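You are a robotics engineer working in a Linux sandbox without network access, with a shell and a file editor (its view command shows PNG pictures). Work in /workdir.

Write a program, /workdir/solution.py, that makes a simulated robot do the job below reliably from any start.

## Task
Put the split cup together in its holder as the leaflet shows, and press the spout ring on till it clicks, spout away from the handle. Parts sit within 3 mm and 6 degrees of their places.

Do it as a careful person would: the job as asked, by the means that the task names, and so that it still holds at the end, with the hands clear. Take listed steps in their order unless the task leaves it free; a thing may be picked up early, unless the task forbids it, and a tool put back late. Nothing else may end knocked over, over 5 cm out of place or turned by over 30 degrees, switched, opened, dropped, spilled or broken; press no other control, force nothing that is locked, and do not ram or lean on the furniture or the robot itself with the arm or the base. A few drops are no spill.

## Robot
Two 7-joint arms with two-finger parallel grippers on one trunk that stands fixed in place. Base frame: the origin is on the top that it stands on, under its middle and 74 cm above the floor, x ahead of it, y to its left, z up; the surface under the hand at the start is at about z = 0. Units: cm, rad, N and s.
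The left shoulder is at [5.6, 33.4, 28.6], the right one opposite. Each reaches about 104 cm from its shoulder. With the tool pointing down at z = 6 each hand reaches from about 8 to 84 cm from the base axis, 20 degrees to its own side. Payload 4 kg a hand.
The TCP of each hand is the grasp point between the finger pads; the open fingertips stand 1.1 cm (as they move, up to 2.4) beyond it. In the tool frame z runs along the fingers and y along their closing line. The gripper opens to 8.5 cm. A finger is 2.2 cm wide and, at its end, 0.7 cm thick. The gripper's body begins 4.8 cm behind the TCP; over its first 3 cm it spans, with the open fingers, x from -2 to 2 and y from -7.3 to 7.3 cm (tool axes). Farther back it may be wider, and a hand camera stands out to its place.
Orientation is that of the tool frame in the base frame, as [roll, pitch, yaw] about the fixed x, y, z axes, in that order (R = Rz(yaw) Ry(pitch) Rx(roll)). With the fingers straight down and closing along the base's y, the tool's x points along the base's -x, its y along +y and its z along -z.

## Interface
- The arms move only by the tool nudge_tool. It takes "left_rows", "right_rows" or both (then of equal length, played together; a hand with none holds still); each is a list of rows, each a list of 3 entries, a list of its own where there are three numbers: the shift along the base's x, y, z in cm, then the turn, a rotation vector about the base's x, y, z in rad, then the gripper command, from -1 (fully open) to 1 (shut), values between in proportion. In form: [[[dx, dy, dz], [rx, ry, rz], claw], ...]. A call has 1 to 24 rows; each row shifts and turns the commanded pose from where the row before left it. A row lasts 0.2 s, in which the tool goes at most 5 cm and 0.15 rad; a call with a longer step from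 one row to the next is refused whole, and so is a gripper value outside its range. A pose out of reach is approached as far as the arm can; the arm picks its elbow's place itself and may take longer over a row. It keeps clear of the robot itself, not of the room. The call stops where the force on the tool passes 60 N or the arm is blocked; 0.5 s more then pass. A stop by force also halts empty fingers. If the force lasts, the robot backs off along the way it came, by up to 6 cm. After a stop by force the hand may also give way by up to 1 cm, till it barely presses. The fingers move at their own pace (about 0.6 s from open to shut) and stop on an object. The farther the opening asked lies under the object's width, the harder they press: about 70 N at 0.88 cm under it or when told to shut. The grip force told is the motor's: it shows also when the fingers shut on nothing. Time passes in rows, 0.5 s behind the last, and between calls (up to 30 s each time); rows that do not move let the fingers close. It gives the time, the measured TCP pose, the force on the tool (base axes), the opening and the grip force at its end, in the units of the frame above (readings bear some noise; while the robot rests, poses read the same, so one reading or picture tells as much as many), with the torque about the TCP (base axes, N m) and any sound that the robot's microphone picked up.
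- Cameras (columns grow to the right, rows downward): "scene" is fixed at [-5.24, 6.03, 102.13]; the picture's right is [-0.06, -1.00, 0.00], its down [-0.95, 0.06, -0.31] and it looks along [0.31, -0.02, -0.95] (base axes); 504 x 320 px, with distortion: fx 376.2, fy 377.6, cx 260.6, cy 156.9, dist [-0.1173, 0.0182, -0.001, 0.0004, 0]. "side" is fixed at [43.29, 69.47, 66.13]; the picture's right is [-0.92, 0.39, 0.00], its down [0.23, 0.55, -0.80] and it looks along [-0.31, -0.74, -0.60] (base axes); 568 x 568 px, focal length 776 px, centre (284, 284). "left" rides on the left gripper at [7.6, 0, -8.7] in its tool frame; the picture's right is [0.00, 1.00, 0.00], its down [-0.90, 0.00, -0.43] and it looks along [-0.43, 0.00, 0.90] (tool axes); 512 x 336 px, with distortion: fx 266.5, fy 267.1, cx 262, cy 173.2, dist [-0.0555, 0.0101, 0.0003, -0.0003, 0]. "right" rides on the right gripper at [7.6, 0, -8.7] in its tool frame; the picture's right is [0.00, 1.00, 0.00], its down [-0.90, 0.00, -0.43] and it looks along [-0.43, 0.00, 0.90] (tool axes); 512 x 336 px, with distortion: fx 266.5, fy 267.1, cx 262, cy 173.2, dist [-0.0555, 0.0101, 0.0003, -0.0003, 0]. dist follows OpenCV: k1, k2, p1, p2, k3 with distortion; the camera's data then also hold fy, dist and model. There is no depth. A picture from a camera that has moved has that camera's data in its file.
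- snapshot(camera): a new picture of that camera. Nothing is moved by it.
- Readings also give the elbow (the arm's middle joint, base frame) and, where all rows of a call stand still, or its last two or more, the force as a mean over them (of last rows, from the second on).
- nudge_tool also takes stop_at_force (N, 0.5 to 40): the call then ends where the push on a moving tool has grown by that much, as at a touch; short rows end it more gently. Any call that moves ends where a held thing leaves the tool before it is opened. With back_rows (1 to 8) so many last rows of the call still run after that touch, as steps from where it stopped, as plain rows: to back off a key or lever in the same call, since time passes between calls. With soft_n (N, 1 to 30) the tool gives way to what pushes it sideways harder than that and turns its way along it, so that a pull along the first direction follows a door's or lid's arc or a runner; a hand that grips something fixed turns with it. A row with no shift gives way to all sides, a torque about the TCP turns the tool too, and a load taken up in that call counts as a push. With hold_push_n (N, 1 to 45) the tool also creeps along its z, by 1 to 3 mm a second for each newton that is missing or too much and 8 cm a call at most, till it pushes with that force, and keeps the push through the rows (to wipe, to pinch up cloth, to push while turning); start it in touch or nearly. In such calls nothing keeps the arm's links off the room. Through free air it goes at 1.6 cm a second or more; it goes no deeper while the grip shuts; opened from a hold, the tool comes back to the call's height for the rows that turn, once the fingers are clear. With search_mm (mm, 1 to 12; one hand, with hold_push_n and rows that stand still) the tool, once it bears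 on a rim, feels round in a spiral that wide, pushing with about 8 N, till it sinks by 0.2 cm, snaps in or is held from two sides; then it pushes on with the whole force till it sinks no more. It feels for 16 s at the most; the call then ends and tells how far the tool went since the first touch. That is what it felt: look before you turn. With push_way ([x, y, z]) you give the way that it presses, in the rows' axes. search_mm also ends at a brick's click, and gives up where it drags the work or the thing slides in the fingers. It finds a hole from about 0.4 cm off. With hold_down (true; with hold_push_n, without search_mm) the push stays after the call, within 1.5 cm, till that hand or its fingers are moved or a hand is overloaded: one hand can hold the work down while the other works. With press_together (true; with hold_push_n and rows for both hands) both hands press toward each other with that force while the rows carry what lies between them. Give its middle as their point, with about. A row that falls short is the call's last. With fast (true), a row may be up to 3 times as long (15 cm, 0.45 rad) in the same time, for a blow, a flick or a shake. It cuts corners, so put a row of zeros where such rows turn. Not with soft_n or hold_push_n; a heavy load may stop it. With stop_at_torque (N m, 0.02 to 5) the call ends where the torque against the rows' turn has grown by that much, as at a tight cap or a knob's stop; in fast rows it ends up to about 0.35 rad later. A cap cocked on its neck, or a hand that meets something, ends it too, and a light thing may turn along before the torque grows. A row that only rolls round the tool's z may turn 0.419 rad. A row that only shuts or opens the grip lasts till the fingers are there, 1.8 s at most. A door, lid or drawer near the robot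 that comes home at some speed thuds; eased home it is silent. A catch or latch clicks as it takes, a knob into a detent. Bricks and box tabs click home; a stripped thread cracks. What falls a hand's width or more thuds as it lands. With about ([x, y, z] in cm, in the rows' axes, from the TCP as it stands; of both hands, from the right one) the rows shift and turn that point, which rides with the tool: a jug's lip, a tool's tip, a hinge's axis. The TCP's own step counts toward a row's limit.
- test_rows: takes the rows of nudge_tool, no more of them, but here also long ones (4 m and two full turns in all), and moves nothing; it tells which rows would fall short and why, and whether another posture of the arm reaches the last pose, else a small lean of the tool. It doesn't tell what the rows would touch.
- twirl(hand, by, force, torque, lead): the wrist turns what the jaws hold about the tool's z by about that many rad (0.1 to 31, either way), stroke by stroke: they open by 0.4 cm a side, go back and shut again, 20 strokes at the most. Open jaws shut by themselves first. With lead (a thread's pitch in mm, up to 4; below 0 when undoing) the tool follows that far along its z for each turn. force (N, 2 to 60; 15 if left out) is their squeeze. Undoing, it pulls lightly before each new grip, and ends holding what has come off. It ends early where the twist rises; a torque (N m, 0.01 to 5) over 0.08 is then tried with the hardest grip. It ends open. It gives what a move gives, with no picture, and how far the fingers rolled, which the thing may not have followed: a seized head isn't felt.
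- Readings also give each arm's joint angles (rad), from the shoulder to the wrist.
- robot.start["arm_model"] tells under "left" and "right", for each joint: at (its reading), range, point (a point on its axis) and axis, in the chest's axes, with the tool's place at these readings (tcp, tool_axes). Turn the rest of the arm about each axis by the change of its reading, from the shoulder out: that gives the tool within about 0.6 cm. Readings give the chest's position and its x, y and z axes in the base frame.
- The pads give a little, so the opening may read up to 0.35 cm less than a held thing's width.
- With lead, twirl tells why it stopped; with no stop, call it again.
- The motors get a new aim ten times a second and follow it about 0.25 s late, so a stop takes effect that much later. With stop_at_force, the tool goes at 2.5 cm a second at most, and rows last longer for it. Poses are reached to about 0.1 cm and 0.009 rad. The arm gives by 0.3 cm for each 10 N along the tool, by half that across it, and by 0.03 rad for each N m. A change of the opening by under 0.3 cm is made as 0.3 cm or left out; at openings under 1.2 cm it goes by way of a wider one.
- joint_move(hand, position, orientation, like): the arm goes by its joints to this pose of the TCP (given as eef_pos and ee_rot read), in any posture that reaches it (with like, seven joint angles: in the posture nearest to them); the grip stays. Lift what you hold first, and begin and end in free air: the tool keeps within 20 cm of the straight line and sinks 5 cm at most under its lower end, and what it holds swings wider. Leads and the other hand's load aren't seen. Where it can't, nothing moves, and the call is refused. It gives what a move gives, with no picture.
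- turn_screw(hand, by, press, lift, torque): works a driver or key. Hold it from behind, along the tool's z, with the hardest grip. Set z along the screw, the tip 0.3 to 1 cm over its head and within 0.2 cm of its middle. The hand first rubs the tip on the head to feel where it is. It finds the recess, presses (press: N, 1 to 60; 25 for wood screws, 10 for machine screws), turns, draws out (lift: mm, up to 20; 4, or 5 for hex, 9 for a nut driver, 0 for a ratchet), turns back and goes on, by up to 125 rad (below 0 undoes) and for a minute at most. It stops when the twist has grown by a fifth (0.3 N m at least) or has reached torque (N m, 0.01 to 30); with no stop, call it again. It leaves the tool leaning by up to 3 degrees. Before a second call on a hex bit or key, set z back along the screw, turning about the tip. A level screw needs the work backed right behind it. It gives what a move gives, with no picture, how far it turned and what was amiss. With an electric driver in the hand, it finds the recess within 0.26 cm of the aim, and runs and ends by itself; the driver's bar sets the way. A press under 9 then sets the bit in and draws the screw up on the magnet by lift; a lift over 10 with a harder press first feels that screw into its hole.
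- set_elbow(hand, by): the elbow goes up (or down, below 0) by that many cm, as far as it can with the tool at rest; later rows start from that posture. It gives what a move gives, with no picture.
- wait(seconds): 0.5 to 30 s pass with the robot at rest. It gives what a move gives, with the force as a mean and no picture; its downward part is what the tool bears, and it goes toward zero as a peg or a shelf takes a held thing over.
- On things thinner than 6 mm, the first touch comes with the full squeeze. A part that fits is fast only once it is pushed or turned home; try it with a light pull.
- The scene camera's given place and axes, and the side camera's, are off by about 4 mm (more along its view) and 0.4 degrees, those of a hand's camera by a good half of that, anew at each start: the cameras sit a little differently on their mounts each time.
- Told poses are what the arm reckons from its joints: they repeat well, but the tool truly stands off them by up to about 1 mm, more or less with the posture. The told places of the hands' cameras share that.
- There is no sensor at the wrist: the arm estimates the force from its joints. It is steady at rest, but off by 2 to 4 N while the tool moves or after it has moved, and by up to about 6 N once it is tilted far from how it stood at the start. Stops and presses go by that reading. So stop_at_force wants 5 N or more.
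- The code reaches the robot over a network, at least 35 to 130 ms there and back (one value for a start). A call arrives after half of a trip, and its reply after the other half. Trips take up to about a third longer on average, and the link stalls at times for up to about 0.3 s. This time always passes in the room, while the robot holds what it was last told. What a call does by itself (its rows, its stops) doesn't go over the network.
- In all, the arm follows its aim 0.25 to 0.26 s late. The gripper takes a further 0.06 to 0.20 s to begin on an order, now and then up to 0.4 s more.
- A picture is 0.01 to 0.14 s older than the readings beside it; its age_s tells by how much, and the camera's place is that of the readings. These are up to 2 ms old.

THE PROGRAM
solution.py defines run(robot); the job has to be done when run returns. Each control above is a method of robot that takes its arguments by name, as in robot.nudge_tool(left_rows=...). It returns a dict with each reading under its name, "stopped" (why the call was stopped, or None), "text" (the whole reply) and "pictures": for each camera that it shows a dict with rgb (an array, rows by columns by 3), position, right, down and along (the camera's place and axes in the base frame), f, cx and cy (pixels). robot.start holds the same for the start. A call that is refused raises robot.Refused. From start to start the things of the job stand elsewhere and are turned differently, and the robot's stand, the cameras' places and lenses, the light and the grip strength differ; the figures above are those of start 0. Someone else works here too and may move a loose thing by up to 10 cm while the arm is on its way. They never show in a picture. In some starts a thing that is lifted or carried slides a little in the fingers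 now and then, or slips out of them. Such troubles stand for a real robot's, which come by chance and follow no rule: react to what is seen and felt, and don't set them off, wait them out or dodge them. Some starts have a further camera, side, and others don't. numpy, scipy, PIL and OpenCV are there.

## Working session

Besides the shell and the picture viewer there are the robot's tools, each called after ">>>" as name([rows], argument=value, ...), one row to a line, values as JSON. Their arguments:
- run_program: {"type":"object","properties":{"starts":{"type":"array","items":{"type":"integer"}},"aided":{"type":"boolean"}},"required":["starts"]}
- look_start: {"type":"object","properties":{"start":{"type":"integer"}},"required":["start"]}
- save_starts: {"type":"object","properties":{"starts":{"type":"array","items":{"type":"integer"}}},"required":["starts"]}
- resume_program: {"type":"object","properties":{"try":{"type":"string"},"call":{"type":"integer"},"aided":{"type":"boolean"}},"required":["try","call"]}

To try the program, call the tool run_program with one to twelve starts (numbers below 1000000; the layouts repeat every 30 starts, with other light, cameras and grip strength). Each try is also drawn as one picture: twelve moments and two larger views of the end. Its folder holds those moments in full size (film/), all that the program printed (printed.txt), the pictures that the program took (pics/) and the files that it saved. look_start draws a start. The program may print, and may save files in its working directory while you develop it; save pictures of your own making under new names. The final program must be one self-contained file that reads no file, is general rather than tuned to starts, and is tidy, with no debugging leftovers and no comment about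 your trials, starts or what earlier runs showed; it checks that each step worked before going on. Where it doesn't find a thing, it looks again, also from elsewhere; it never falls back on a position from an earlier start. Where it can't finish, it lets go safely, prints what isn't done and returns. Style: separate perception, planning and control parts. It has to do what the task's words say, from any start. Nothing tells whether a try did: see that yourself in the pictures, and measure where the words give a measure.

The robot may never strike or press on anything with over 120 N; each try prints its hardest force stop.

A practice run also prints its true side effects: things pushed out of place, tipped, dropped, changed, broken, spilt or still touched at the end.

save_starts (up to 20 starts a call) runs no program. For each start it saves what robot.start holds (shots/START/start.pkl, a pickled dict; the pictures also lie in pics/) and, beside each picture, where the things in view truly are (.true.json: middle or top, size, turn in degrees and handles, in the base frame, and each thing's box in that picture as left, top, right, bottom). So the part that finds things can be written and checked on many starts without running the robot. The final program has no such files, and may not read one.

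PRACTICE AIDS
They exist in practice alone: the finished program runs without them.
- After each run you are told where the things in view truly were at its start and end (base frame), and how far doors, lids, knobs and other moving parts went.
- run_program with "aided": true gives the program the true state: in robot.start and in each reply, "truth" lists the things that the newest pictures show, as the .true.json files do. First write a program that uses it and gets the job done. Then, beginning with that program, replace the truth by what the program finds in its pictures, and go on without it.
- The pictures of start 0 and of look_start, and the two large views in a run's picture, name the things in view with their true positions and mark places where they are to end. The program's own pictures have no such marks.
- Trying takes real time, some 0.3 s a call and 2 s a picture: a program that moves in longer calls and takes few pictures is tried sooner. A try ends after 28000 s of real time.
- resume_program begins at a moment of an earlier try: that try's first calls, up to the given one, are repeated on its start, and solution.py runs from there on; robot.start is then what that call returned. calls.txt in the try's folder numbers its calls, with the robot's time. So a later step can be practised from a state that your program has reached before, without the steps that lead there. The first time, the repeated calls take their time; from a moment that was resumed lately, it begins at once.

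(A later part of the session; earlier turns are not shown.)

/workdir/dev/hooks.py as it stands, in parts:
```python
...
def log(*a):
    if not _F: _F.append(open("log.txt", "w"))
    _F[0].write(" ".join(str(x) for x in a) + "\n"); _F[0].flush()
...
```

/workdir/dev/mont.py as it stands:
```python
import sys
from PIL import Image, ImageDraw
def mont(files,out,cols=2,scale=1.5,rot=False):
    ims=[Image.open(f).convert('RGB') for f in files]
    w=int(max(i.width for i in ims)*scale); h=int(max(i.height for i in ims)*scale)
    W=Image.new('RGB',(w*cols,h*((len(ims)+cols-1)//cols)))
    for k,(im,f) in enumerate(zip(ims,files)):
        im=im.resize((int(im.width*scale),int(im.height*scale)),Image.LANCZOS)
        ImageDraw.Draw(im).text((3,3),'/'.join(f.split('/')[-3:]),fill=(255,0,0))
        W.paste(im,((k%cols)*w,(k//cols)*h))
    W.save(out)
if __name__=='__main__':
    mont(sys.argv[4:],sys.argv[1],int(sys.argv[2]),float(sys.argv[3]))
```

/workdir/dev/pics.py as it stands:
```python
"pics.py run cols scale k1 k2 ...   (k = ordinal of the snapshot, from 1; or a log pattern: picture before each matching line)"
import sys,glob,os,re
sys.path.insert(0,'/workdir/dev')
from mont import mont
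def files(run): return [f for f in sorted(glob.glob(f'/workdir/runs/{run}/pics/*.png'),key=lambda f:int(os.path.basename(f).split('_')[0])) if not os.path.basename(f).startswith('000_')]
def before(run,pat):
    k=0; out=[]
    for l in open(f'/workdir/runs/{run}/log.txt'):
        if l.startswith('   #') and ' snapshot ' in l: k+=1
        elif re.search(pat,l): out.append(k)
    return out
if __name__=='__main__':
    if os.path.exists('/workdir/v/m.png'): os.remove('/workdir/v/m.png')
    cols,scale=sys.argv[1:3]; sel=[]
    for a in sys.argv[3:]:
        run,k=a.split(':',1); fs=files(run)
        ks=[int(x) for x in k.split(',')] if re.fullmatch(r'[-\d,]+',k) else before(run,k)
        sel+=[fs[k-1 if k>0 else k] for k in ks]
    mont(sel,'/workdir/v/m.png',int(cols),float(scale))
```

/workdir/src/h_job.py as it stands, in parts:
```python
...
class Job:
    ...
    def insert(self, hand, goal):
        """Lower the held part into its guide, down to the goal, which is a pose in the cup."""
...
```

>>> run_program(starts=[30,31,32,33,34,35,36,38,39,41,42,43])

```text
start 30: the program ran to its end; ended at 391 s after 262 calls; force stops 0; side effects: none; picture: runs/013_start30/film.png
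truly, at the start (base frame, cm): medium divider middle [27.1, 17.3, 5.4], turned 179.0 degrees; narrow divider middle [20.7, 17.4, 5.4], turned 179.0 degrees; wide divider middle [30.3, 17.2, 5.4], turned 179.0 degrees; medium divider middle [33.5, 17.2, 5.4], turned 179.0 degrees; narrow divider middle [23.9, 17.3, 5.4], turned 179.0 degrees; cup handle middle [11.8, 12.8, 2.4], turned 138.0 degrees; spout ring middle [22.5, -22.2, 1.2], turned -128.0 degrees; cup leaflet middle [48.9, 4.7, 13.3], turned -95.0 degrees; divider rack middle [27.1, 17.3, 1.3], turned -91.0 degrees; split cup middle [20.0, -0.6, 4.6], turned -180.0 degrees
truly, at the end (base frame, cm): medium divider middle [18.6, 0.0, 5.8], turned -180.0 degrees; narrow divider middle [23.0, 0.0, 5.8], turned -180.0 degrees; wide divider middle [20.0, 0.0, 5.8], turned -180.0 degrees; medium divider middle [21.5, -0.1, 5.8], turned -180.0 degrees; narrow divider middle [17.0, -0.1, 5.8], turned -180.0 degrees; cup handle middle [20.1, -7.4, 5.2], turned -180.0 degrees; spout ring middle [20.0, 0.7, 9.0], turned 180.0 degrees; split cup middle [20.0, -0.7, 4.6], turned -180.0 degrees; divider rack middle [27.1, 17.3, 1.3], turned -91.0 degrees; cup leaflet middle [48.9, 4.7, 13.3], turned -95.0 degrees
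Not done: the left hand was stopped: stopped in row 3 (left hand): the held thing left the tool; the commanded pose is now the measured one

start 31: the program ran to its end; ended at 431 s after 296 calls; force stops 0; side effects: none; picture: runs/013_start31/film.png
truly, at the start (base frame, cm): medium divider middle [30.9, 25.7, 5.4], turned 154.0 degrees; narrow divider middle [25.1, 28.5, 5.4], turned 154.0 degrees; wide divider middle [33.7, 24.2, 5.4], turned 154.0 degrees; medium divider middle [36.6, 22.8, 5.4], turned 154.0 degrees; narrow divider middle [28.0, 27.1, 5.4], turned 154.0 degrees; cup handle middle [31.2, -5.1, 2.4], turned -61.0 degrees; spout ring middle [16.9, -22.3, 1.2], turned -10.0 degrees; split cup middle [35.0, 4.4, 4.6], turned -180.0 degrees; cup leaflet middle [59.9, -5.9, 13.3], turned -78.0 degrees; divider rack middle [30.9, 25.7, 1.3], turned -116.0 degrees
truly, at the end (base frame, cm): medium divider middle [33.4, 4.9, 5.8], turned -179.0 degrees; narrow divider middle [37.9, 4.9, 5.8], turned -179.0 degrees; wide divider middle [35.0, 4.9, 5.8], turned -179.0 degrees; medium divider middle [36.5, 4.9, 5.8], turned -179.0 degrees; narrow divider middle [32.0, 4.9, 5.8], turned -179.0 degrees; cup handle middle [35.1, -2.3, 5.2], turned -179.0 degrees; spout ring middle [34.9, 5.8, 9.0], turned -179.0 degrees; split cup middle [35.0, 4.3, 4.6], turned -179.0 degrees; divider rack middle [30.9, 25.7, 1.3], turned -116.0 degrees; cup leaflet middle [59.9, -5.9, 13.3], turned -78.0 degrees
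spout ring: the spout ring is not where it was
Not done: the left hand was stopped: stopped in row 3 (left hand): the held thing left the tool; the commanded pose is now the measured one

start 32: the program ran to its end; ended at 478 s after 307 calls; force stops 0; side effects: none; picture: runs/013_start32/film.png
truly, at the start (base frame, cm): medium divider middle [14.1, 20.1, 5.4], turned -175.0 degrees; narrow divider middle [7.7, 19.5, 5.4], turned -175.0 degrees; wide divider middle [17.2, 20.4, 5.4], turned -175.0 degrees; medium divider middle [20.4, 20.7, 5.4], turned -175.0 degrees; narrow divider middle [10.9, 19.8, 5.4], turned -175.0 degrees; cup handle middle [8.1, 2.0, 2.4], turned 177.0 degrees; spout ring middle [27.3, -11.9, 1.2], turned 39.0 degrees; cup leaflet middle [48.0, 5.0, 13.3], turned -89.0 degrees; split cup middle [20.0, 4.4, 4.6], turned -180.0 degrees; divider rack middle [14.1, 20.1, 1.3], turned -85.0 degrees
truly, at the end (base frame, cm): medium divider middle [18.5, 5.0, 5.8], turned 180.0 degrees; narrow divider middle [23.1, 5.0, 5.8], turned 180.0 degrees; wide divider middle [20.0, 5.1, 5.8], turned 180.0 degrees; medium divider middle [21.5, 5.0, 5.8], turned 180.0 degrees; narrow divider middle [17.1, 5.1, 5.8], turned 180.0 degrees; cup handle middle [20.0, -2.3, 5.2], turned 180.0 degrees; spout ring middle [20.1, 5.8, 9.0], turned -180.0 degrees; split cup middle [20.1, 4.4, 4.6], turned 180.0 degrees; divider rack middle [14.1, 20.1, 1.3], turned -85.0 degrees; cup leaflet middle [48.0, 5.0, 13.3], turned -89.0 degrees
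handle: the right hand was stopped: out of reach
Not done: the left hand was stopped: stopped in row 3 (left hand): the held thing left the tool; the commanded pose is now the measured one

start 33: the program ran to its end; ended at 481 s after 229 calls; force stops 0; side effects: none; picture: runs/013_start33/film.png
truly, at the start (base frame, cm): medium divider middle [44.1, 18.9, 5.4], turned -178.0 degrees; narrow divider middle [37.7, 18.7, 5.4], turned -178.0 degrees; wide divider middle [47.3, 19.0, 5.4], turned -178.0 degrees; medium divider middle [50.5, 19.1, 5.4], turned -178.0 degrees; narrow divider middle [40.9, 18.8, 5.4], turned -178.0 degrees; cup handle middle [28.9, 11.6, 2.4], turned 164.0 degrees; spout ring middle [22.8, -19.0, 1.2], turned -96.0 degrees; split cup middle [35.0, -5.6, 4.6], turned -180.0 degrees; cup leaflet middle [60.3, -14.6, 13.3], turned -86.0 degrees; divider rack middle [44.1, 18.9, 1.3], turned -88.0 degrees
truly, at the end (base frame, cm): medium divider middle [35.1, 8.9, 1.5], turned 84.0 degrees; narrow divider middle [37.7, 18.7, 5.4], turned -178.0 degrees; wide divider middle [35.0, -5.0, 5.8], turned -180.0 degrees; medium divider middle [36.5, -5.0, 5.8], turned -180.0 degrees; narrow divider middle [40.9, 18.8, 5.4], turned -178.0 degrees; cup handle middle [28.9, 11.6, 2.4], turned 164.0 degrees; spout ring middle [22.8, -19.0, 1.2], turned -96.0 degrees; split cup middle [35.0, -5.6, 4.6], turned -180.0 degrees; divider rack middle [44.1, 18.9, 1.3], turned -88.0 degrees; cup leaflet middle [60.3, -14.6, 13.3], turned -86.0 degrees
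pink divider: the pink divider slipped out of the fingers
pink divider: no pink divider is in sight
pink divider: no pink divider is in sight
pink divider: no pink divider is in sight
pink divider: no pink divider is in sight
Not done: the pink divider is not in

start 34: the program ran to its end; ended at 432 s after 246 calls; force stops 0; side effects: none; picture: runs/013_start34/film.png
truly, at the start (base frame, cm): medium divider middle [26.2, 22.2, 5.4], turned 155.0 degrees; narrow divider middle [20.4, 24.9, 5.4], turned 155.0 degrees; wide divider middle [29.1, 20.9, 5.4], turned 155.0 degrees; medium divider middle [32.0, 19.5, 5.4], turned 155.0 degrees; narrow divider middle [23.3, 23.6, 5.4], turned 155.0 degrees; cup handle middle [9.2, 4.0, 2.4], turned 152.0 degrees; spout ring middle [34.5, -28.1, 1.2], turned -178.0 degrees; cup leaflet middle [48.6, 9.2, 13.3], turned -90.0 degrees; split cup middle [20.0, 4.4, 4.6], turned -180.0 degrees; divider rack middle [26.2, 22.2, 1.3], turned -115.0 degrees
truly, at the end (base frame, cm): medium divider middle [18.5, 4.9, 5.8], turned 0.0 degrees; narrow divider middle [23.0, 4.9, 5.8], turned 0.0 degrees; wide divider middle [19.9, 4.9, 5.8], turned 0.0 degrees; medium divider middle [21.4, 4.9, 5.8], turned 0.0 degrees; narrow divider middle [17.0, 4.8, 5.8], turned 1.0 degrees; cup handle middle [9.2, 4.0, 2.4], turned 152.0 degrees; spout ring middle [34.5, -28.1, 1.2], turned -178.0 degrees; split cup middle [20.0, 4.3, 4.6], turned -180.0 degrees; cup leaflet middle [48.6, 9.2, 13.3], turned -90.0 degrees; divider rack middle [26.2, 22.2, 1.3], turned -115.0 degrees
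handle: no hand can take the handle
handle: no hand can take the handle
handle: no hand can take the handle
handle: no hand can take the handle
Not done: the handle is not in

start 35: the program ran to its end; ended at 385 s after 255 calls; force stops 0; side effects: none; picture: runs/013_start35/film.png
truly, at the start (base frame, cm): medium divider middle [25.9, 23.2, 5.4], turned -179.0 degrees; narrow divider middle [19.5, 23.1, 5.4], turned -179.0 degrees; wide divider middle [29.1, 23.2, 5.4], turned -179.0 degrees; medium divider middle [32.3, 23.2, 5.4], turned -179.0 degrees; narrow divider middle [22.7, 23.1, 5.4], turned -179.0 degrees; cup handle middle [39.8, -5.8, 2.4], turned -153.0 degrees; spout ring middle [11.1, -18.6, 1.2], turned -6.0 degrees; cup leaflet middle [54.4, 7.5, 13.3], turned -90.0 degrees; split cup middle [30.0, -0.6, 4.6], turned -180.0 degrees; divider rack middle [25.9, 23.2, 1.3], turned -89.0 degrees
truly, at the end (base frame, cm): medium divider middle [28.4, 0.0, 5.8], turned 0.0 degrees; narrow divider middle [32.9, 0.1, 5.8], turned -180.0 degrees; wide divider middle [30.0, 0.0, 5.8], turned 0.0 degrees; medium divider middle [31.4, 0.0, 5.8], turned -180.0 degrees; narrow divider middle [26.9, 0.1, 5.8], turned 0.0 degrees; cup handle middle [30.0, -7.3, 5.2], turned -180.0 degrees; spout ring middle [30.0, 0.8, 9.0], turned -180.0 degrees; split cup middle [30.0, -0.6, 4.6], turned -180.0 degrees; cup leaflet middle [54.4, 7.5, 13.3], turned -90.0 degrees; divider rack middle [25.8, 23.2, 1.3], turned -89.0 degrees
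Not done: the left hand was stopped: stopped in row 3 (left hand): the held thing left the tool; the commanded pose is now the measured one

start 36: the program ran to its end; ended at 403 s after 281 calls; force stops 0; side effects: none; picture: runs/013_start36/film.png
truly, at the start (base frame, cm): medium divider middle [23.6, 29.3, 5.4], turned -176.0 degrees; narrow divider middle [17.2, 28.9, 5.4], turned -176.0 degrees; wide divider middle [26.8, 29.5, 5.4], turned -176.0 degrees; medium divider middle [30.0, 29.7, 5.4], turned -176.0 degrees; narrow divider middle [20.4, 29.1, 5.4], turned -176.0 degrees; cup handle middle [24.0, -11.0, 2.4], turned -96.0 degrees; spout ring middle [29.2, -28.6, 1.2], turned -133.0 degrees; cup leaflet middle [50.1, -6.4, 13.3], turned -92.0 degrees; split cup middle [25.0, 4.4, 4.6], turned -180.0 degrees; divider rack middle [23.6, 29.3, 1.3], turned -86.0 degrees
truly, at the end (base frame, cm): medium divider middle [26.4, 5.1, 5.8], turned -179.0 degrees; narrow divider middle [22.0, 5.0, 5.8], turned -179.0 degrees; wide divider middle [25.0, 5.1, 5.8], turned -179.0 degrees; medium divider middle [23.4, 5.0, 5.8], turned -179.0 degrees; narrow divider middle [27.9, 5.1, 5.8], turned -179.0 degrees; cup handle middle [25.1, -2.3, 5.2], turned -179.0 degrees; spout ring middle [24.9, 5.8, 9.0], turned -179.0 degrees; split cup middle [25.0, 4.4, 4.6], turned -179.0 degrees; divider rack middle [23.6, 29.3, 1.3], turned -86.0 degrees; cup leaflet middle [50.1, -6.4, 13.3], turned -92.0 degrees
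Not done: the left hand was stopped: stopped in row 3 (left hand): the held thing left the tool; the commanded pose is now the measured one

start 38: the program ran to its end; ended at 446 s after 288 calls; force stops 0; side effects: none; picture: runs/013_start38/film.png
truly, at the start (base frame, cm): medium divider middle [22.6, 20.2, 5.4], turned 166.0 degrees; narrow divider middle [16.4, 21.7, 5.4], turned 166.0 degrees; wide divider middle [25.7, 19.5, 5.4], turned 166.0 degrees; medium divider middle [28.8, 18.7, 5.4], turned 166.0 degrees; narrow divider middle [19.5, 21.0, 5.4], turned 166.0 degrees; cup handle middle [28.1, -18.0, 2.4], turned -76.0 degrees; spout ring middle [7.3, -16.7, 1.2], turned 66.0 degrees; cup leaflet middle [53.9, 1.8, 13.3], turned -85.0 degrees; split cup middle [25.0, -0.6, 4.6], turned -180.0 degrees; divider rack middle [22.6, 20.2, 1.3], turned -104.0 degrees
truly, at the end (base frame, cm): medium divider middle [23.5, 0.0, 5.8], turned -179.0 degrees; narrow divider middle [28.0, -0.1, 5.8], turned -180.0 degrees; wide divider middle [25.0, -0.1, 5.8], turned -180.0 degrees; medium divider middle [26.5, -0.1, 5.8], turned -179.0 degrees; narrow divider middle [22.0, -0.1, 5.8], turned -179.0 degrees; cup handle middle [25.0, -7.4, 5.2], turned -179.0 degrees; spout ring middle [25.0, 0.7, 9.0], turned -180.0 degrees; divider rack middle [22.6, 20.2, 1.3], turned -104.0 degrees
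spout ring: the spout ring slipped out of the fingers

start 39: the program ran to its end; ended at 381 s after 246 calls; force stops 0; side effects: none; picture: runs/013_start39/film.png
truly, at the start (base frame, cm): medium divider middle [23.1, 29.7, 5.4], turned -161.0 degrees; narrow divider middle [17.1, 27.7, 5.4], turned -161.0 degrees; wide divider middle [26.1, 30.7, 5.4], turned -161.0 degrees; medium divider middle [29.2, 31.8, 5.4], turned -161.0 degrees; narrow divider middle [20.1, 28.7, 5.4], turned -161.0 degrees; cup handle middle [22.4, -8.2, 2.4], turned -81.0 degrees; spout ring middle [31.3, -27.4, 1.2], turned 41.0 degrees; cup leaflet middle [48.2, 9.7, 13.3], turned -82.0 degrees; split cup middle [25.0, 4.4, 4.6], turned -180.0 degrees; divider rack middle [23.1, 29.7, 1.3], turned -71.0 degrees
truly, at the end (base frame, cm): medium divider middle [26.6, 5.0, 5.8], turned -180.0 degrees; narrow divider middle [22.1, 4.9, 5.8], turned -180.0 degrees; wide divider middle [25.0, 5.1, 5.8], turned -180.0 degrees; medium divider middle [23.6, 5.0, 5.8], turned -180.0 degrees; narrow divider middle [28.0, 5.1, 5.8], turned -180.0 degrees; cup handle middle [25.1, -2.3, 5.2], turned -180.0 degrees; spout ring middle [25.0, 5.8, 9.0], turned -180.0 degrees; split cup middle [25.1, 4.4, 4.6], turned -180.0 degrees; cup leaflet middle [48.2, 9.7, 13.3], turned -82.0 degrees; divider rack middle [23.1, 29.7, 1.3], turned -71.0 degrees
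Not done: the left hand was stopped: stopped in row 3 (left hand): the held thing left the tool; the commanded pose is now the measured one

start 41: the program ran to its end; ended at 328 s after 241 calls; force stops 0; side effects: split handle is still touched; picture: runs/013_start41/film.png
truly, at the start (base frame, cm): medium divider middle [26.8, 29.2, 5.4], turned 151.0 degrees; narrow divider middle [21.2, 32.2, 5.4], turned 151.0 degrees; wide divider middle [29.6, 27.6, 5.4], turned 151.0 degrees; medium divider middle [32.4, 26.1, 5.4], turned 151.0 degrees; narrow divider middle [24.0, 30.7, 5.4], turned 151.0 degrees; cup handle middle [4.8, -10.5, 2.4], turned -36.0 degrees; spout ring middle [28.2, -13.1, 1.2], turned -26.0 degrees; cup leaflet middle [49.6, 5.8, 13.3], turned -91.0 degrees; split cup middle [20.0, 4.4, 4.6], turned -180.0 degrees; divider rack middle [26.8, 29.2, 1.3], turned -119.0 degrees
truly, at the end (base frame, cm): medium divider middle [18.5, 5.0, 5.8], turned 0.0 degrees; narrow divider middle [17.1, 5.1, 5.8], turned 180.0 degrees; wide divider middle [20.1, 5.0, 5.8], turned 0.0 degrees; medium divider middle [21.6, 5.0, 5.8], turned 180.0 degrees; narrow divider middle [23.0, 5.1, 5.8], turned 180.0 degrees; cup handle middle [19.9, -1.7, 30.2], turned 180.0 degrees; spout ring middle [28.2, -13.1, 1.2], turned -26.0 degrees; split cup middle [20.0, 4.5, 4.6], turned 180.0 degrees; cup leaflet middle [49.6, 5.8, 13.3], turned -91.0 degrees; divider rack middle [26.8, 29.2, 1.3], turned -119.0 degrees
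handle: the holder is not where it was
handle: the left hand has no way to [ 42.  -27.1   8.3]
handle: the left hand has no way to [ 42.  -27.1   8.3]
handle: the left hand has no way to [ 42.  -27.1   8.3]
Not done: the handle is not in

start 42: the program ran to its end; ended at 467 s after 297 calls; force stops 0; side effects: none; picture: runs/013_start42/film.png
truly, at the start (base frame, cm): medium divider middle [22.8, 27.0, 5.4], turned 167.0 degrees; narrow divider middle [16.5, 28.4, 5.4], turned 167.0 degrees; wide divider middle [25.9, 26.3, 5.4], turned 167.0 degrees; medium divider middle [29.0, 25.6, 5.4], turned 167.0 degrees; narrow divider middle [19.7, 27.7, 5.4], turned 167.0 degrees; cup handle middle [19.9, -3.1, 2.4], turned -19.0 degrees; spout ring middle [20.7, -19.6, 1.2], turned -84.0 degrees; cup leaflet middle [49.7, -10.0, 13.3], turned -94.0 degrees; split cup middle [30.0, -0.6, 4.6], turned -180.0 degrees; divider rack middle [22.8, 27.0, 1.3], turned -103.0 degrees
truly, at the end (base frame, cm): medium divider middle [31.5, -0.1, 5.8], turned -180.0 degrees; narrow divider middle [33.0, 0.0, 5.8], turned -180.0 degrees; wide divider middle [30.0, 0.0, 5.8], turned -180.0 degrees; medium divider middle [28.5, 0.0, 5.8], turned -180.0 degrees; narrow divider middle [27.0, 0.0, 5.8], turned -180.0 degrees; cup handle middle [30.0, -7.3, 5.2], turned -180.0 degrees; spout ring middle [30.0, 0.8, 9.0], turned 180.0 degrees; split cup middle [30.0, -0.6, 4.6], turned -180.0 degrees; cup leaflet middle [49.7, -10.0, 13.3], turned -94.0 degrees; divider rack middle [22.8, 27.0, 1.3], turned -103.0 degrees
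handle: the holder is not where it was
Not done: the left hand was stopped: stopped in row 3 (left hand): the held thing left the tool; the commanded pose is now the measured one

start 43: the program ran to its end; ended at 446 s after 286 calls; force stops 0; side effects: none; picture: runs/013_start43/film.png
truly, at the start (base frame, cm): medium divider middle [24.3, 26.4, 5.4], turned 141.0 degrees; narrow divider middle [19.3, 30.5, 5.4], turned 141.0 degrees; wide divider middle [26.8, 24.4, 5.4], turned 141.0 degrees; medium divider middle [29.2, 22.4, 5.4], turned 141.0 degrees; narrow divider middle [21.8, 28.4, 5.4], turned 141.0 degrees; cup handle middle [12.9, 0.7, 2.4], turned 179.0 degrees; spout ring middle [33.7, -22.4, 1.2], turned -2.0 degrees; split cup middle [30.0, 4.4, 4.6], turned -180.0 degrees; cup leaflet middle [50.9, 15.1, 13.3], turned -99.0 degrees; divider rack middle [24.3, 26.4, 1.3], turned -129.0 degrees
truly, at the end (base frame, cm): medium divider middle [28.6, 5.1, 5.8], turned 180.0 degrees; narrow divider middle [27.1, 5.1, 5.8], turned 0.0 degrees; wide divider middle [30.1, 5.1, 5.8], turned 180.0 degrees; medium divider middle [31.6, 5.0, 5.8], turned 180.0 degrees; narrow divider middle [33.0, 5.1, 5.8], turned 0.0 degrees; cup handle middle [30.1, -2.2, 5.2], turned 180.0 degrees; spout ring middle [30.0, 5.9, 9.0], turned -179.0 degrees; split cup middle [30.1, 4.5, 4.6], turned 180.0 degrees; cup leaflet middle [50.9, 15.1, 13.3], turned -99.0 degrees; divider rack middle [24.3, 26.4, 1.3], turned -129.0 degrees
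Not done: the left hand was stopped: stopped in row 4 (left hand): the held thing left the tool; the commanded pose is now the measured one
```

```bash
cd /workdir && for s in 30 31 32 33 34 35 36 38 39 41 42 43; do echo "== $s"; python3 - <<E
import re
k=None; out=[]
for l in open('runs/013_start$s/log.txt'):
    if l.startswith('PLAN'): k=l.split()[3][:4]; n=0; out.append('|'+k+l.split()[1][0])
    if l.startswith('AIM'):
        x=[float(v) for v in re.search(r'x \[(.*?)\]',l).group(1).split()]; n+=1
        sup=[float(v) for v in re.findall(r'\[(.*?)\]',l)[2].split()]
        if max(abs(v) for v in x[6:9])>0.25 or max(abs(v) for v in x[9:])>0.06: out.append('SL%d%s'%(n,[round(v,2) for v in x[6:]]))
        if sup[0]<0.6 or sup[2]<0.7: out.append('sup%d%s'%(n,sup))
    if l.startswith('ENTRY') and 'BLOCK' in l: out.append('B'+l.split()[-2])
    if l.startswith('DOWN'): out.append('d'+l.replace('[',' ').split()[3])
    if l.startswith('PLACED'): out.append('p'+l.split()[-1])
    if l.startswith('TROUBLE'): out.append('T!')
print(' '.join(out))
E
done > v/sum.txt; cat v/sum.txt; cat > dev/sum.py <<'E'
import re,sys,glob
for d in sorted(glob.glob('/workdir/runs/%s*'%sys.argv[1]),key=lambda d:int(d.split('start')[-1])):
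  k=None; out=[d.split('start')[-1]+':']
  for l in open(d+'/log.txt'):
    if l.startswith('PLAN'): k=l.split()[3][:4]; n=0; out.append('|'+k+l.split()[1][0].upper())
    if l.startswith('AIM'):
        x=[float(v) for v in re.search(r'x \[(.*?)\]',l).group(1).split()]; n+=1
        sup=[float(v) for v in re.findall(r'\[(.*?)\]',l)[2].split()]
        if max(abs(v) for v in x[6:9])>0.3 or max(abs(v) for v in x[9:])>0.07: out.append('SL%d%s'%(n,[round(v,2) for v in x[6:]]))
        if sup[0]<0.6 or sup[2]<0.7: out.append('sup%d%s'%(n,sup))
    if l.startswith('ENTRY') and 'BLOCK' in l: out.append('B'+l.split()[-2])
    if l.startswith('PLACED') and float(l.split()[-1])<0.8: out.append('p'+l.split()[-1])
    if l.startswith('TROUBLE'): out.append('T!')
  print(' '.join(out))
E
```

```text
== 30
|yelll d0.93 p0.95 |pinkl d0.89 p1.0 |pinkr d0.87 p1.0 |bluer d0.81 p1.0 |bluer d0.79 p1.0 |handr d2.71 p0.97 |spoul d7.91 p0.93
== 31
|yelll d0.72 p0.9 |pinkl d0.86 p1.0 |pinkl SL3[0.01, -0.02, 0.38, 0.0, -0.0, -0.01] d0.87 p1.0 |bluel d0.91 p1.0 |bluel d0.94 p0.99 |handl sup1[0.97, 0.0, 0.46] sup2[0.91, 0.0, 0.49] sup3[0.97, 0.0, 0.44] d2.76 p0.89 |spoul T! |spoul d7.88 p0.93
== 32
|yellr d0.75 p0.76 |pinkr d0.75 p1.0 |pinkr d0.92 p1.0 |bluer d0.82 p1.0 |bluer SL1[-0.13, 0.01, 0.7, -0.0, -0.0, -0.0] d0.86 p1.0 |handr |handr sup1[0.99, 0.16, 0.69] T! |handr d2.84 p0.96 |spour d7.93 p0.88
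== 33
|yelll SL1[-0.02, 0.04, 0.62, 0.0, 0.01, 0.0] d0.85 p0.89 |pinkl T! |pinkl d0.92 p1.0 T! T! T! T!
== 34
|yellr B8.02 d0.74 p0.93 |pinkr d0.89 p1.0 |pinkr d0.93 p1.0 |bluer d0.84 p1.0 |bluer d0.81 p1.0 |handr T! T! T! T!
== 35
|yellr d0.86 p0.85 |pinkl d0.87 p1.0 |pinkr d0.85 p1.0 |bluer d0.81 p1.0 |bluer d0.82 p1.0 |handr d2.65 p0.99 |spoul d7.93 p0.94
== 36
|yelll d0.77 p0.97 |pinkr d0.89 p1.0 |pinkl d0.72 p0.99 |bluel d0.98 p1.0 |bluel SL1[-0.13, 0.1, 0.04, -0.01, 0.0, -0.07] d1.24 p0.93 |handl SL1[0.32, 0.06, -0.2, -0.0, -0.06, 0.02] d2.98 p0.81 |spour d7.96 p0.89
== 38
|yellr SL2[0.06, 0.0, 0.26, -0.0, 0.0, 0.03] d0.89 p0.82 |pinkr d0.67 p1.0 |pinkr d0.66 p1.0 |bluer SL1[-0.07, 0.06, 0.73, 0.0, 0.01, 0.0] d0.71 p1.0 |bluer d0.8 p1.0 |handl d2.98 p0.82 |spoul T! |spoul SL1[-0.28, 0.04, -0.02, -0.0, 0.01, 0.06] sup1[1.0, 0.3, 0.66] sup2[0.99, 0.0, 0.64] sup3[1.0, 0.0, 0.67] d8.01 p0.94 p0.9
== 39
|yellr sup3[1.0, 0.95, 0.65] d0.86 p0.68 |pinkr d0.98 p1.0 |pinkl d1.24 p1.0 |bluer d0.92 p1.0 |bluer d0.86 p1.0 |handl d2.97 p0.85 |spoul sup1[1.0, 0.41, 0.69] sup2[1.0, 0.0, 0.65] sup3[1.0, 0.0, 0.66] d7.96 p0.92
== 41
|yelll d0.92 p0.94 |pinkl d0.69 p1.0 |pinkl d0.89 p1.0 |bluel d0.89 p0.96 |bluel d1.08 p0.94 |handl sup3[0.5, 0.25, 0.81] B7.55 sup4[0.0, 0.13, 0.73] T! T! T! T!
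== 42
|yellr d0.63 p0.9 |pinkr d0.71 p1.0 |pinkr d0.7 p1.0 |bluer SL1[-0.06, -0.01, 0.16, -0.0, 0.02, 0.06] d0.75 p1.0 |bluer d0.75 p0.95 |handl sup3[0.0, 0.22, 0.7] T! |handl SL1[0.11, -0.06, -0.19, -0.0, -0.06, 0.02] d3.11 p0.85 |spoul sup3[0.97, 0.0, 0.66] d7.98 p0.87
== 43
|yellr d0.89 p0.96 |pinkr d0.87 p1.0 |pinkr d0.88 p1.0 |bluer d0.82 p1.0 |bluer d0.95 p1.0 |handl |handr SL2[0.22, 0.0, -0.57, 0.01, 0.01, -0.0] B7.79 d2.96 p0.96 |spoul sup3[1.0, 0.0, 0.69] d8.09 p0.92
```

View /workdir/runs/013_start33/film.png

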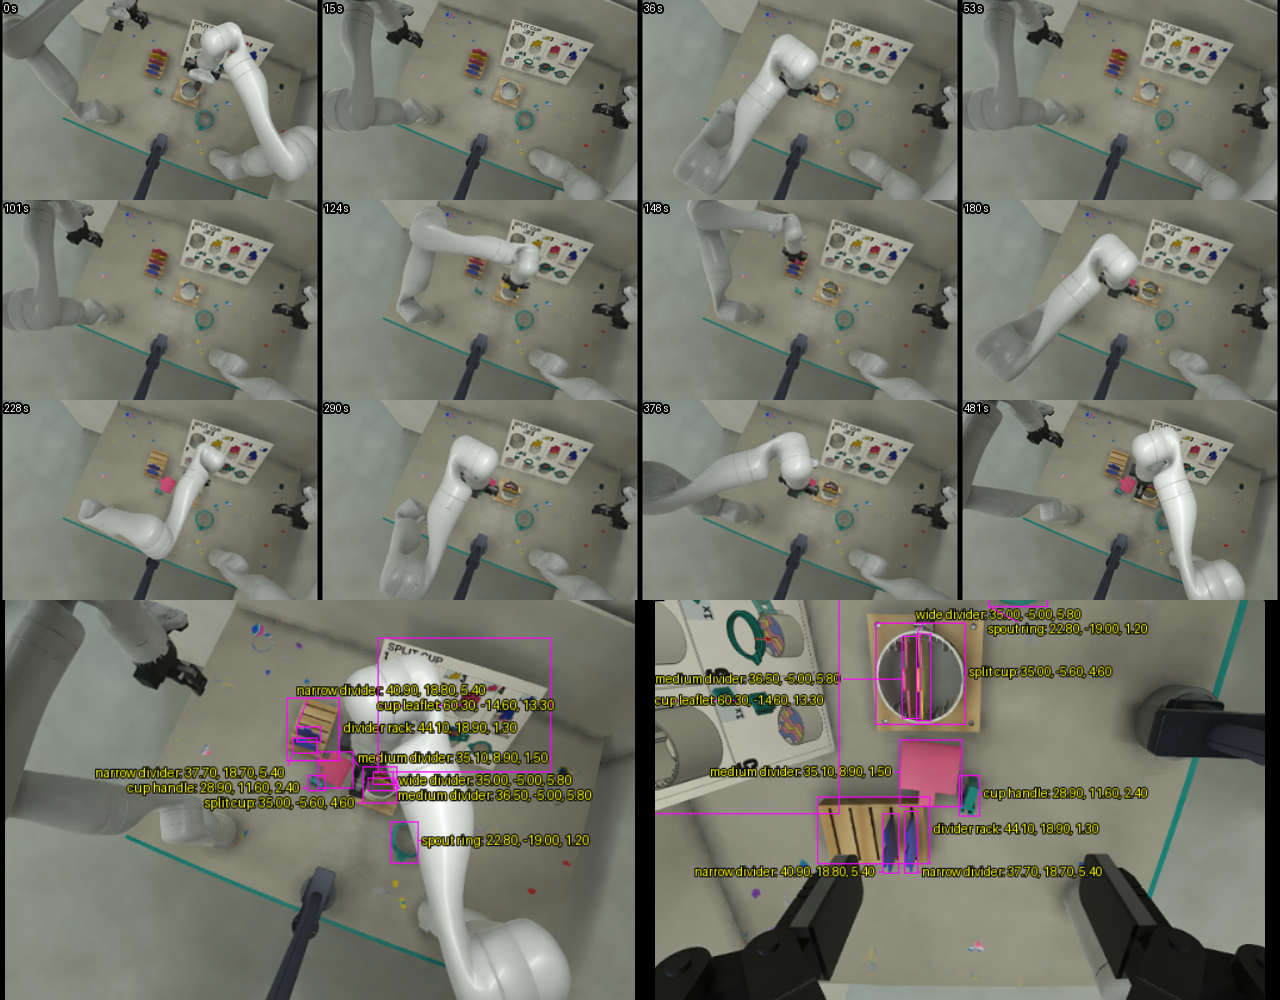

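```bash
cd /workdir && grep -n "slipped" -B6 -A3 runs/013_start33/log.txt runs/013_start38/log.txt | cut -c1-330; echo; grep -n "PLAN.*handle" -A22 runs/013_start34/log.txt | cut -c1-300 | head -40
```

```text
runs/013_start33/log.txt-76-FOLLOW pink divider [0.8] [43.98 18.93  0.63  0.54  0.86  3.15] was [44.   18.86  0.65  0.09  0.43  2.13]
runs/013_start33/log.txt-77-   #81 t148.2 left n4 d[ 0.04  0.01 -3.52] g0.01 {'stop_at_force': 12} -> [44.14, 18.87, 10.77] [-3.141, 0.014, 0.056] F[1.6, 0.9, 3.7] T[-0.25, 0.26, 0.15] w4.22 j7 -0.995 
runs/013_start33/log.txt-78-   #82 t149.5 left n1 d[0. 0. 0.] g1.00  -> [44.15, 18.89, 10.81] [-3.133, 0.016, 0.056] F[0.7, 0.8, 1.5] T[-0.27, 0.18, 0.1] w2.4 j7 -0.997 
runs/013_start33/log.txt-79-   #83 t150.9 left n4 d[0. 0. 3.] g1.00  -> [44.22, 18.87, 13.83] [-3.134, 0.014, 0.056] F[1.3, 1.9, 1.3] T[-0.39, 0.16, -0.04] w2.4 j7 -0.946 
runs/013_start33/log.txt-80-   #84 t153.2 left n8 d[0. 0. 7.] g1.00  -> [44.17, 18.93, 20.87] [-3.134, 0.014, 0.056] F[0.5, -1.1, 0.0] T[0.11, 0.15, -0.21] w2.4 j7 -0.853 
runs/013_start33/log.txt-81-   #86 t155.6 left n10 d[ -7.6  -23.86   1.9 ] g1.00  -> [38.26, 0.28, 22.79] [-3.14, 0.003, 0.019] F[0.6, 1.0, 0.3] T[-0.21, 0.22, -0.02] w0.0 j7 -1.232 ['heard: thud', 'stopped in row 9 (left hand): the held thing left the tool; the commanded pose is now the measured one']
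runs/013_start33/log.txt:82:TROUBLE the pink divider slipped out of the fingers
runs/013_start33/log.txt-83-   #87 t158.3 left n10 d[ 0.  0. 10.] g1.00  -> [38.25, 0.29, 32.79] [3.14, 0.003, 0.019] F[0.3, -0.8, 0.9] T[-0.03, 0.05, -0.07] w0.0 j7 -1.161 
runs/013_start33/log.txt-84-   #89 t161.8 left n13 d[-6.26 41.72  5.21] g1.00  -> [31.94, 42.08, 37.97] [3.141, 0.002, 0.002] F[0.5, 0.2, 1.6] T[-0.11, 0.09, 0.07] w0.0 j7 0.403 
runs/013_start33/log.txt-85-   #91 t165.2 right n13 d[-6. 10.  0.] g-1.00  -> [25.86, -31.97, 37.97] [-3.14, -0.005, -1.576] F[0.9, 0.1, 1.5] T[0.13, 0.08, 0.02] w8.51 j7 -1.806 
--
runs/013_start38/log.txt-255-   #225 snapshot {'camera': 'left'} pic 49
runs/013_start38/log.txt-256-FOLLOW spout ring [0.79] [  6.63 -16.48  -0.08  -0.01   0.01  66.6 ] was [  6.61 -16.5   -0.07  -0.     0.01  66.69]
runs/013_start38/log.txt-257-   #226 t340.5 left n4 d[ 0.02  0.03 -3.5 ] g0.48 {'stop_at_force': 12} -> [2.44, -14.58, 3.59] [3.14, -0.003, -1.972] F[0.2, 0.7, -1.0] T[-0.09, -0.17, -0.02] w2.16 j7 0.12 
runs/013_start38/log.txt-258-   #227 t341.3 left n1 d[ 0.06 -0.09  0.02] g0.48  -> [2.55, -14.68, 3.63] [3.14, -0.003, -1.972] F[1.3, 0.5, -0.8] T[-0.1, 0.06, -0.08] w2.16 j7 0.124 
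runs/013_start38/log.txt-259-   #228 t342.5 left n1 d[0. 0. 0.] g1.00  -> [2.55, -14.69, 3.62] [3.14, -0.003, -1.972] F[1.4, 0.6, -0.8] T[-0.12, 0.08, -0.08] w0.44 j7 0.124 
runs/013_start38/log.txt-260-   #229 t344.4 left n7 d[0. 0. 7.] g1.00  -> [2.57, -14.69, 10.44] [3.14, -0.005, -1.972] F[0.1, 0.9, -1.0] T[0.01, -0.17, 0.04] w0.0 j7 0.152 ['stopped in row 7 (left hand): the held thing left the tool; the commanded pose is now the measured one']
runs/013_start38/log.txt:261:TROUBLE the spout ring slipped out of the fingers
runs/013_start38/log.txt-262-   #230 t347.1 left n10 d[ 0.  0. 10.] g1.00  -> [2.59, -14.68, 20.46] [3.14, -0.005, -1.972] F[2.8, -0.9, -1.6] T[0.4, 0.46, -0.12] w0.0 j7 0.19 
runs/013_start38/log.txt-263-   #232 t352.8 left n21 d[29.43 56.69 17.56] g1.00  -> [31.97, 41.94, 37.98] [-3.136, 0.0, 0.0] F[0.7, -1.1, -2.6] T[0.29, -0.1, -0.14] w0.0 j7 0.15 
runs/013_start38/log.txt-264-   #233 t355.2 right n1 d[0. 0. 0.] g-1.00  -> [31.93, -42.04, 37.98] [-3.14, 0.004, 0.0] F[1.7, 1.9, 0.3] T[-0.31, 0.35, -0.12] w8.52 j7 0.278 

219:PLAN right 2.49 handle [  9.18   3.98  -0.05  -0.     0.01 150.67] grip [  -0.      0.76    4.49 -121.25  121.25   12.17] 2.8
220-   #193 t325.9 right n1 d[0. 0. 0.] g0.34  -> [16.68, 4.78, 17.18] [-3.135, -0.007, -3.117] F[0.6, -2.0, 0.4] T[0.37, 0.02, 0.07] w2.76 j7 0.911 
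221-   #195 t330.3 right n18 d[-6.99  0.23 -2.97] g0.34  -> [9.71, 4.97, 14.19] [-3.138, 0.197, 1.059] F[0.8, -1.1, 2.9] T[0.1, 0.09, 0.18] w2.76 j7 -0.892 
222-   #196 snapshot {'camera': 'right'} pic 43
223-FOLLOW handle [0.99, 0.99] [  9.15   3.89  -0.05   0.01   0.01 151.3 ] was [  9.18   3.98  -0.05  -0.     0.01 150.67]
224-   #197 t331.9 right n1 d[0. 0. 0.] g0.34  -> [9.74, 4.99, 14.24] [-3.136, 0.196, 1.059] F[0.7, -0.8, 2.6] T[0.03, 0.05, 0.18] w2.76 j7 -0.89 
225-TROUBLE no hand can take the handle
226-   #198 t336.5 right n11 d[ 0.  0. 10.] g0.34  -> [9.7, 4.92, 24.28] [-3.136, 0.194, 1.059] F[-0.9, 0.0, 0.9] T[0.01, -0.23, 0.05] w2.76 j7 -0.808 
227-   #199 t337.9 right n1 d[0. 0. 0.] g-1.00  -> [9.67, 4.95, 24.28] [-3.136, 0.196, 1.061] F[-1.0, -0.1, 1.1] T[0.03, -0.22, 0.06] w8.52 j7 -0.81 
228-   #201 t343.5 right n24 d[ 15.45 -35.29  13.76] g-1.00  -> [25.1, -30.31, 37.98] [-3.136, 0.012, -1.447] F[-2.8, 0.0, 0.0] T[0.0, -0.43, 0.16] w8.52 j7 -1.312 
229-   #202 t344.3 right n1 d[ 0.77 -1.76  0.  ] g-1.00  -> [25.92, -32.01, 37.98] [-3.139, 0.0, -1.574] F[-2.0, 0.2, -0.1] T[-0.17, -0.4, 0.11] w8.52 j7 -1.396 
230-   #203 snapshot {'camera': 'right'} pic 44
231-   #205 t347.9 right n13 d[12. 24.  0.] g-1.00  -> [37.85, -7.92, 37.99] [-3.14, -0.199, 0.002] F[-0.8, -1.2, -0.1] T[0.1, -0.09, 0.08] w8.52 j7 -0.956 
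232-   #206 snapshot {'camera': 'right'} pic 45
233-   #208 t351.4 right n9 d[ -6. -34.   0.] g-1.00  -> [31.86, -41.94, 37.98] [-3.14, -0.002, -0.003] F[0.8, -0.8, -0.1] T[-0.03, 0.2, 0.23] w8.52 j7 0.379 
234-   #210 t354.7 left n13 d[ -6. -14.   0.] g-1.00  -> [26.19, 27.91, 37.99] [3.141, -0.004, 1.565] F[0.0, 2.2, -0.9] T[-0.25, 0.32, -0.12] w8.52 j7 -1.97 
235-   #211 snapshot {'camera': 'left'} pic 46
236-   #213 t358.2 left n13 d[ -2. -20.   0.] g-1.00  -> [24.24, 7.82, 37.99] [-3.137, 0.003, -0.01] F[-1.4, 0.4, -1.9] T[0.09, -0.01, -0.02] w8.52 j7 -0.93 
237-   #214 snapshot {'camera': 'left'} pic 47
238-SCENE [('yellow divider', array([19.95,  5.  , -0.03])), ('pink divider', array([21.45,  5.  , -0.03])), ('pink divider', array([18.45,  5.  , -0.03])), ('blue divider', array([22.95,  5.  , -0.03])), ('blue divider', array([16.95,  5.  , -0.03])), ('handle', array([  9.2 ,   4.06, 153.71])), ('
239-TROUBLE no hand can take the handle
240-   #216 t375.2 left n9 d[ 8. 34.  0.] g-1.00  -> [32.29, 42.0, 37.99] [3.14, 0.0, -0.002] F[-2.5, 0.6, -1.0] T[-0.2, -0.26, -0.12] w8.52 j7 0.087 
241-   #218 t379.4 right n13 d[-6. 10.  0.] g-1.00  -> [25.85, -32.0, 37.99] [-3.142, -0.002, -1.567] F[1.5, -1.7, 1.0] T[0.36, 0.06, 0.27] w8.52 j7 -1.21 
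```

```bash
cd /workdir && grep -n "out of reach" -B8 -A3 runs/013_start32/log.txt | cut -c1-420 | head -40; echo; grep -n "not where" -B6 -A1 runs/013_start31/log.txt | cut -c1-250; tail -12 runs/013_start30/log.txt | cut -c1-300
```

```text
232-FOLLOW handle [0.6] [ 37.98 -28.01  -0.     0.     0.   -59.73] was [ 37.98 -27.96   0.01  -0.    -0.   -59.11]
233-   #209 t313.8 right n4 d[-0.6  -0.41 -3.44] g0.06 {'stop_at_force': 12} -> [38.67, -27.48, 4.51] [3.14, 0.203, 0.529] F[0.6, 0.1, 0.1] T[0.04, 0.09, 0.06] w3.99 j7 -0.571 
234-   #210 t314.5 right n1 d[ 0.05 -0.07 -0.02] g0.06  -> [38.74, -27.58, 4.56] [3.14, 0.201, 0.529] F[0.5, 0.9, 0.7] T[-0.04, 0.02, 0.1] w3.99 j7 -0.569 
235-   #211 t315.7 right n1 d[0. 0. 0.] g1.00  -> [38.73, -27.57, 4.55] [3.14, 0.203, 0.529] F[0.6, 0.9, 0.6] T[-0.03, 0.05, 0.08] w1.47 j7 -0.569 
236-   #212 t317.8 right n7 d[0. 0. 7.] g1.00  -> [38.75, -27.54, 11.52] [3.14, 0.201, 0.529] F[0.9, -0.1, -0.9] T[-0.03, 0.08, -0.16] w1.47 j7 -0.463 
237-   #214 t322.7 right n19 d[-18.79  24.51   5.59] g1.00  -> [19.89, -3.16, 17.21] [3.135, 0.203, -1.573] F[0.9, -0.4, -0.3] T[-0.02, 0.04, -0.09] w1.47 j7 -3.049 
238-   #215 snapshot {'camera': 'right'} pic 46
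239-AIM [ -0.1   -7.23  12.59   0.39  -2.43 179.91] x [-0.029  0.036  0.044  0.    -0.     0.    -0.059 -0.003  0.038  0.003 -0.027  0.002] [0.99 0.16 0.69] [147   6  52] 3
240:   #216 t324.4 right n2 d[-0.02  0.02 -2.82] g1.00  -> [19.88, -3.17, 17.08] [3.135, 0.203, -1.573] F[0.1, 0.4, -0.9] T[-0.2, -0.13, -0.14] w1.47 j7 -3.051 ['right hand out of reach, approached as far as the arm can: row 1 (row 1: joint 1, 7 at its end (1 is at the shoulder); short by 1.4 cm and 0.017 rad)']
241:TROUBLE the right hand was stopped: out of reach
242-   #217 t327.0 right n10 d[ 0.  0. 10.] g1.00  -> [19.93, -3.17, 27.12] [3.138, 0.204, -1.572] F[0.7, -0.8, 0.3] T[0.04, 0.01, -0.04] w1.47 j7 -2.791 
243-   #219 t332.5 right n24 d[ 17.39 -22.99   0.  ] g1.00  -> [37.16, -26.22, 27.09] [3.14, 0.182, 1.443] F[2.1, 0.2, 0.5] T[0.14, 0.27, 0.0] w1.47 j7 0.112 
244-   #220 t334.7 right n8 d[  0.72  -0.96 -18.49] g1.00  -> [37.86, -27.17, 8.62] [-3.14, 0.178, 1.574] F[1.3, 0.6, 1.4] T[0.0, 0.21, 0.05] w1.47 j7 0.012 

257-   #231 t331.7 left n15 d[-17.38 -16.44   0.76] g0.48  -> [17.73, -17.16, 13.71] [3.138, -0.005, 2.983] F[0.5, -1.0, 0.2] T[0.09, 0.02, -0.07] w2.2 j7 1.536 
258-   #232 snapshot {'camera': 'left'} pic 48
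259-FOLLOW spout ring [0.94, 0.94] [ 17.06 -21.58  -0.01   0.     0.    -9.89] was [ 17.01 -21.57   0.08  -0.    -0.01  -9.49]
260-   #233 t337.1 left n7 d[ 0.09 -0.01 -6.59] g0.48 {'stop_at_force': 12} -> [17.8, -17.1, 7.14] [3.14, -0.005, 2.976] F[0.6, -0.6, 0.3] T[-0.12, -0.01, -0.15] w2.2 j7 1.491 
261-   #234 snapshot {'camera': 'left'} pic 49
262-FOLLOW spout ring [0.03] [ 17.68 -21.23  -0.01   0.     0.    -9.5 ] was [ 17.06 -21.58  -0.01   0.     0.    -9.89]
263:TROUBLE the spout ring is not where it was
264-   #235 t339.9 left n10 d[ 0.  0. 10.] g0.48  -> [17.82, -17.15, 17.18] [3.14, -0.005, 2.976] F[0.8, -1.2, -1.5] T[0.06, 0.14, -0.16] w2.2 j7 1.569 
   #250 t374.9 left n5 d[-0.04 -0.03  6.  ] g0.66  -> [21.76, -4.08, 17.63] [-3.137, 0.005, -2.681] F[0.7, -0.4, -0.5] T[0.1, -0.03, -0.23] w1.4 j7 1.429 
   #251 snapshot {'camera': 'left'} pic 53
PLACED spout ring 0.93
   #252 t376.5 left n1 d[0. 0. 0.] g-0.95  -> [21.76, -4.07, 17.59] [-3.137, 0.005, -2.681] F[0.7, -0.4, -0.4] T[0.09, -0.04, -0.23] w8.32 j7 1.429 
   #255 t379.2 left n10 d[-1.7   4.22 -2.03] g-0.95  -> [20.06, 0.17, 15.52] [-3.14, 0.003, -1.573] F[-0.7, -1.1, 0.2] T[0.34, -0.04, 0.07] w8.32 j7 0.44 
   #256 t381.1 left n4 d[ 0.   0.  -3.2] g-0.95 {'stop_at_force': 12} -> [20.07, 0.15, 12.37] [-3.138, 0.002, -1.573] F[0.5, 0.0, 1.4] T[0.16, 0.11, 0.02] w8.32 j7 0.443 
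   #257 t381.9 left n1 d[-0.03 -0.05 -0.05] g-0.95  -> [19.99, 0.08, 12.3] [-3.138, 0.002, -1.573] F[1.5, -0.3, 1.4] T[0.21, 0.3, 0.03] w8.32 j7 0.44 
   #258 t385.1 left n16 d[ 0.   0.  -1.6] g-0.95 {'stop_at_force': 6} -> [20.02, 0.03, 11.47] [-3.14, 0.002, -1.573] F[2.5, 0.0, 2.0] T[0.14, 0.43, 0.02] w8.32 j7 0.443 ["stopped in row 13 (left hand): the force on the tool changed by as much as was asked; the commanded pose now lies on the row's li
   #259 t386.2 left n3 d[ 0.    0.   -0.35] g-0.95  -> [20.0, 0.03, 11.42] [-3.14, 0.0, -1.573] F[2.1, 1.2, 7.9] T[0.15, 0.46, 0.02] w8.4 j7 0.443 
   #260 t387.9 left n3 d[ 0.    0.   -0.35] g-0.95  -> [20.02, -0.0, 11.49] [-3.14, -0.003, -1.572] F[1.5, 2.5, 18.8] T[0.29, 0.37, -0.05] w8.2 j7 0.445 
   #261 t389.6 left n3 d[ 0.    0.   -0.35] g-0.95  -> [20.09, 0.02, 11.31] [3.139, -0.002, -1.572] F[1.2, 4.3, 24.9] T[0.16, 0.45, -0.04] w8.36 j7 0.452 ['heard: snap']
   #262 t390.6 left n8 d[0.01 0.05 7.09] g-0.95  -> [19.98, 0.13, 12.89] [-3.14, -0.004, -1.573] F[-1.2, 0.0, -1.7] T[-0.03, -0.03, -0.15] w8.32 j7 0.44 ['stopped in row 3 (left hand): the held thing left the tool; the commanded pose is now the measured one']
```

```bash
cd /workdir && python3 - <<'E'
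import sys; sys.path.insert(0,'dev')
from pics import *
sel=[]
for run,pat,idx in (('013_start41','^AIM',[-4,-3,-2,-1]),('013_start42','^AIM',[15,16,17]),('013_start31','^AIM',[15,17])):
    fs=files(run); ks=before(run,pat); sel+=[fs[ks[i]-1] for i in idx]
mont(sel,'v/m.png',3,0.8)
E
```

```text
(no output)
```

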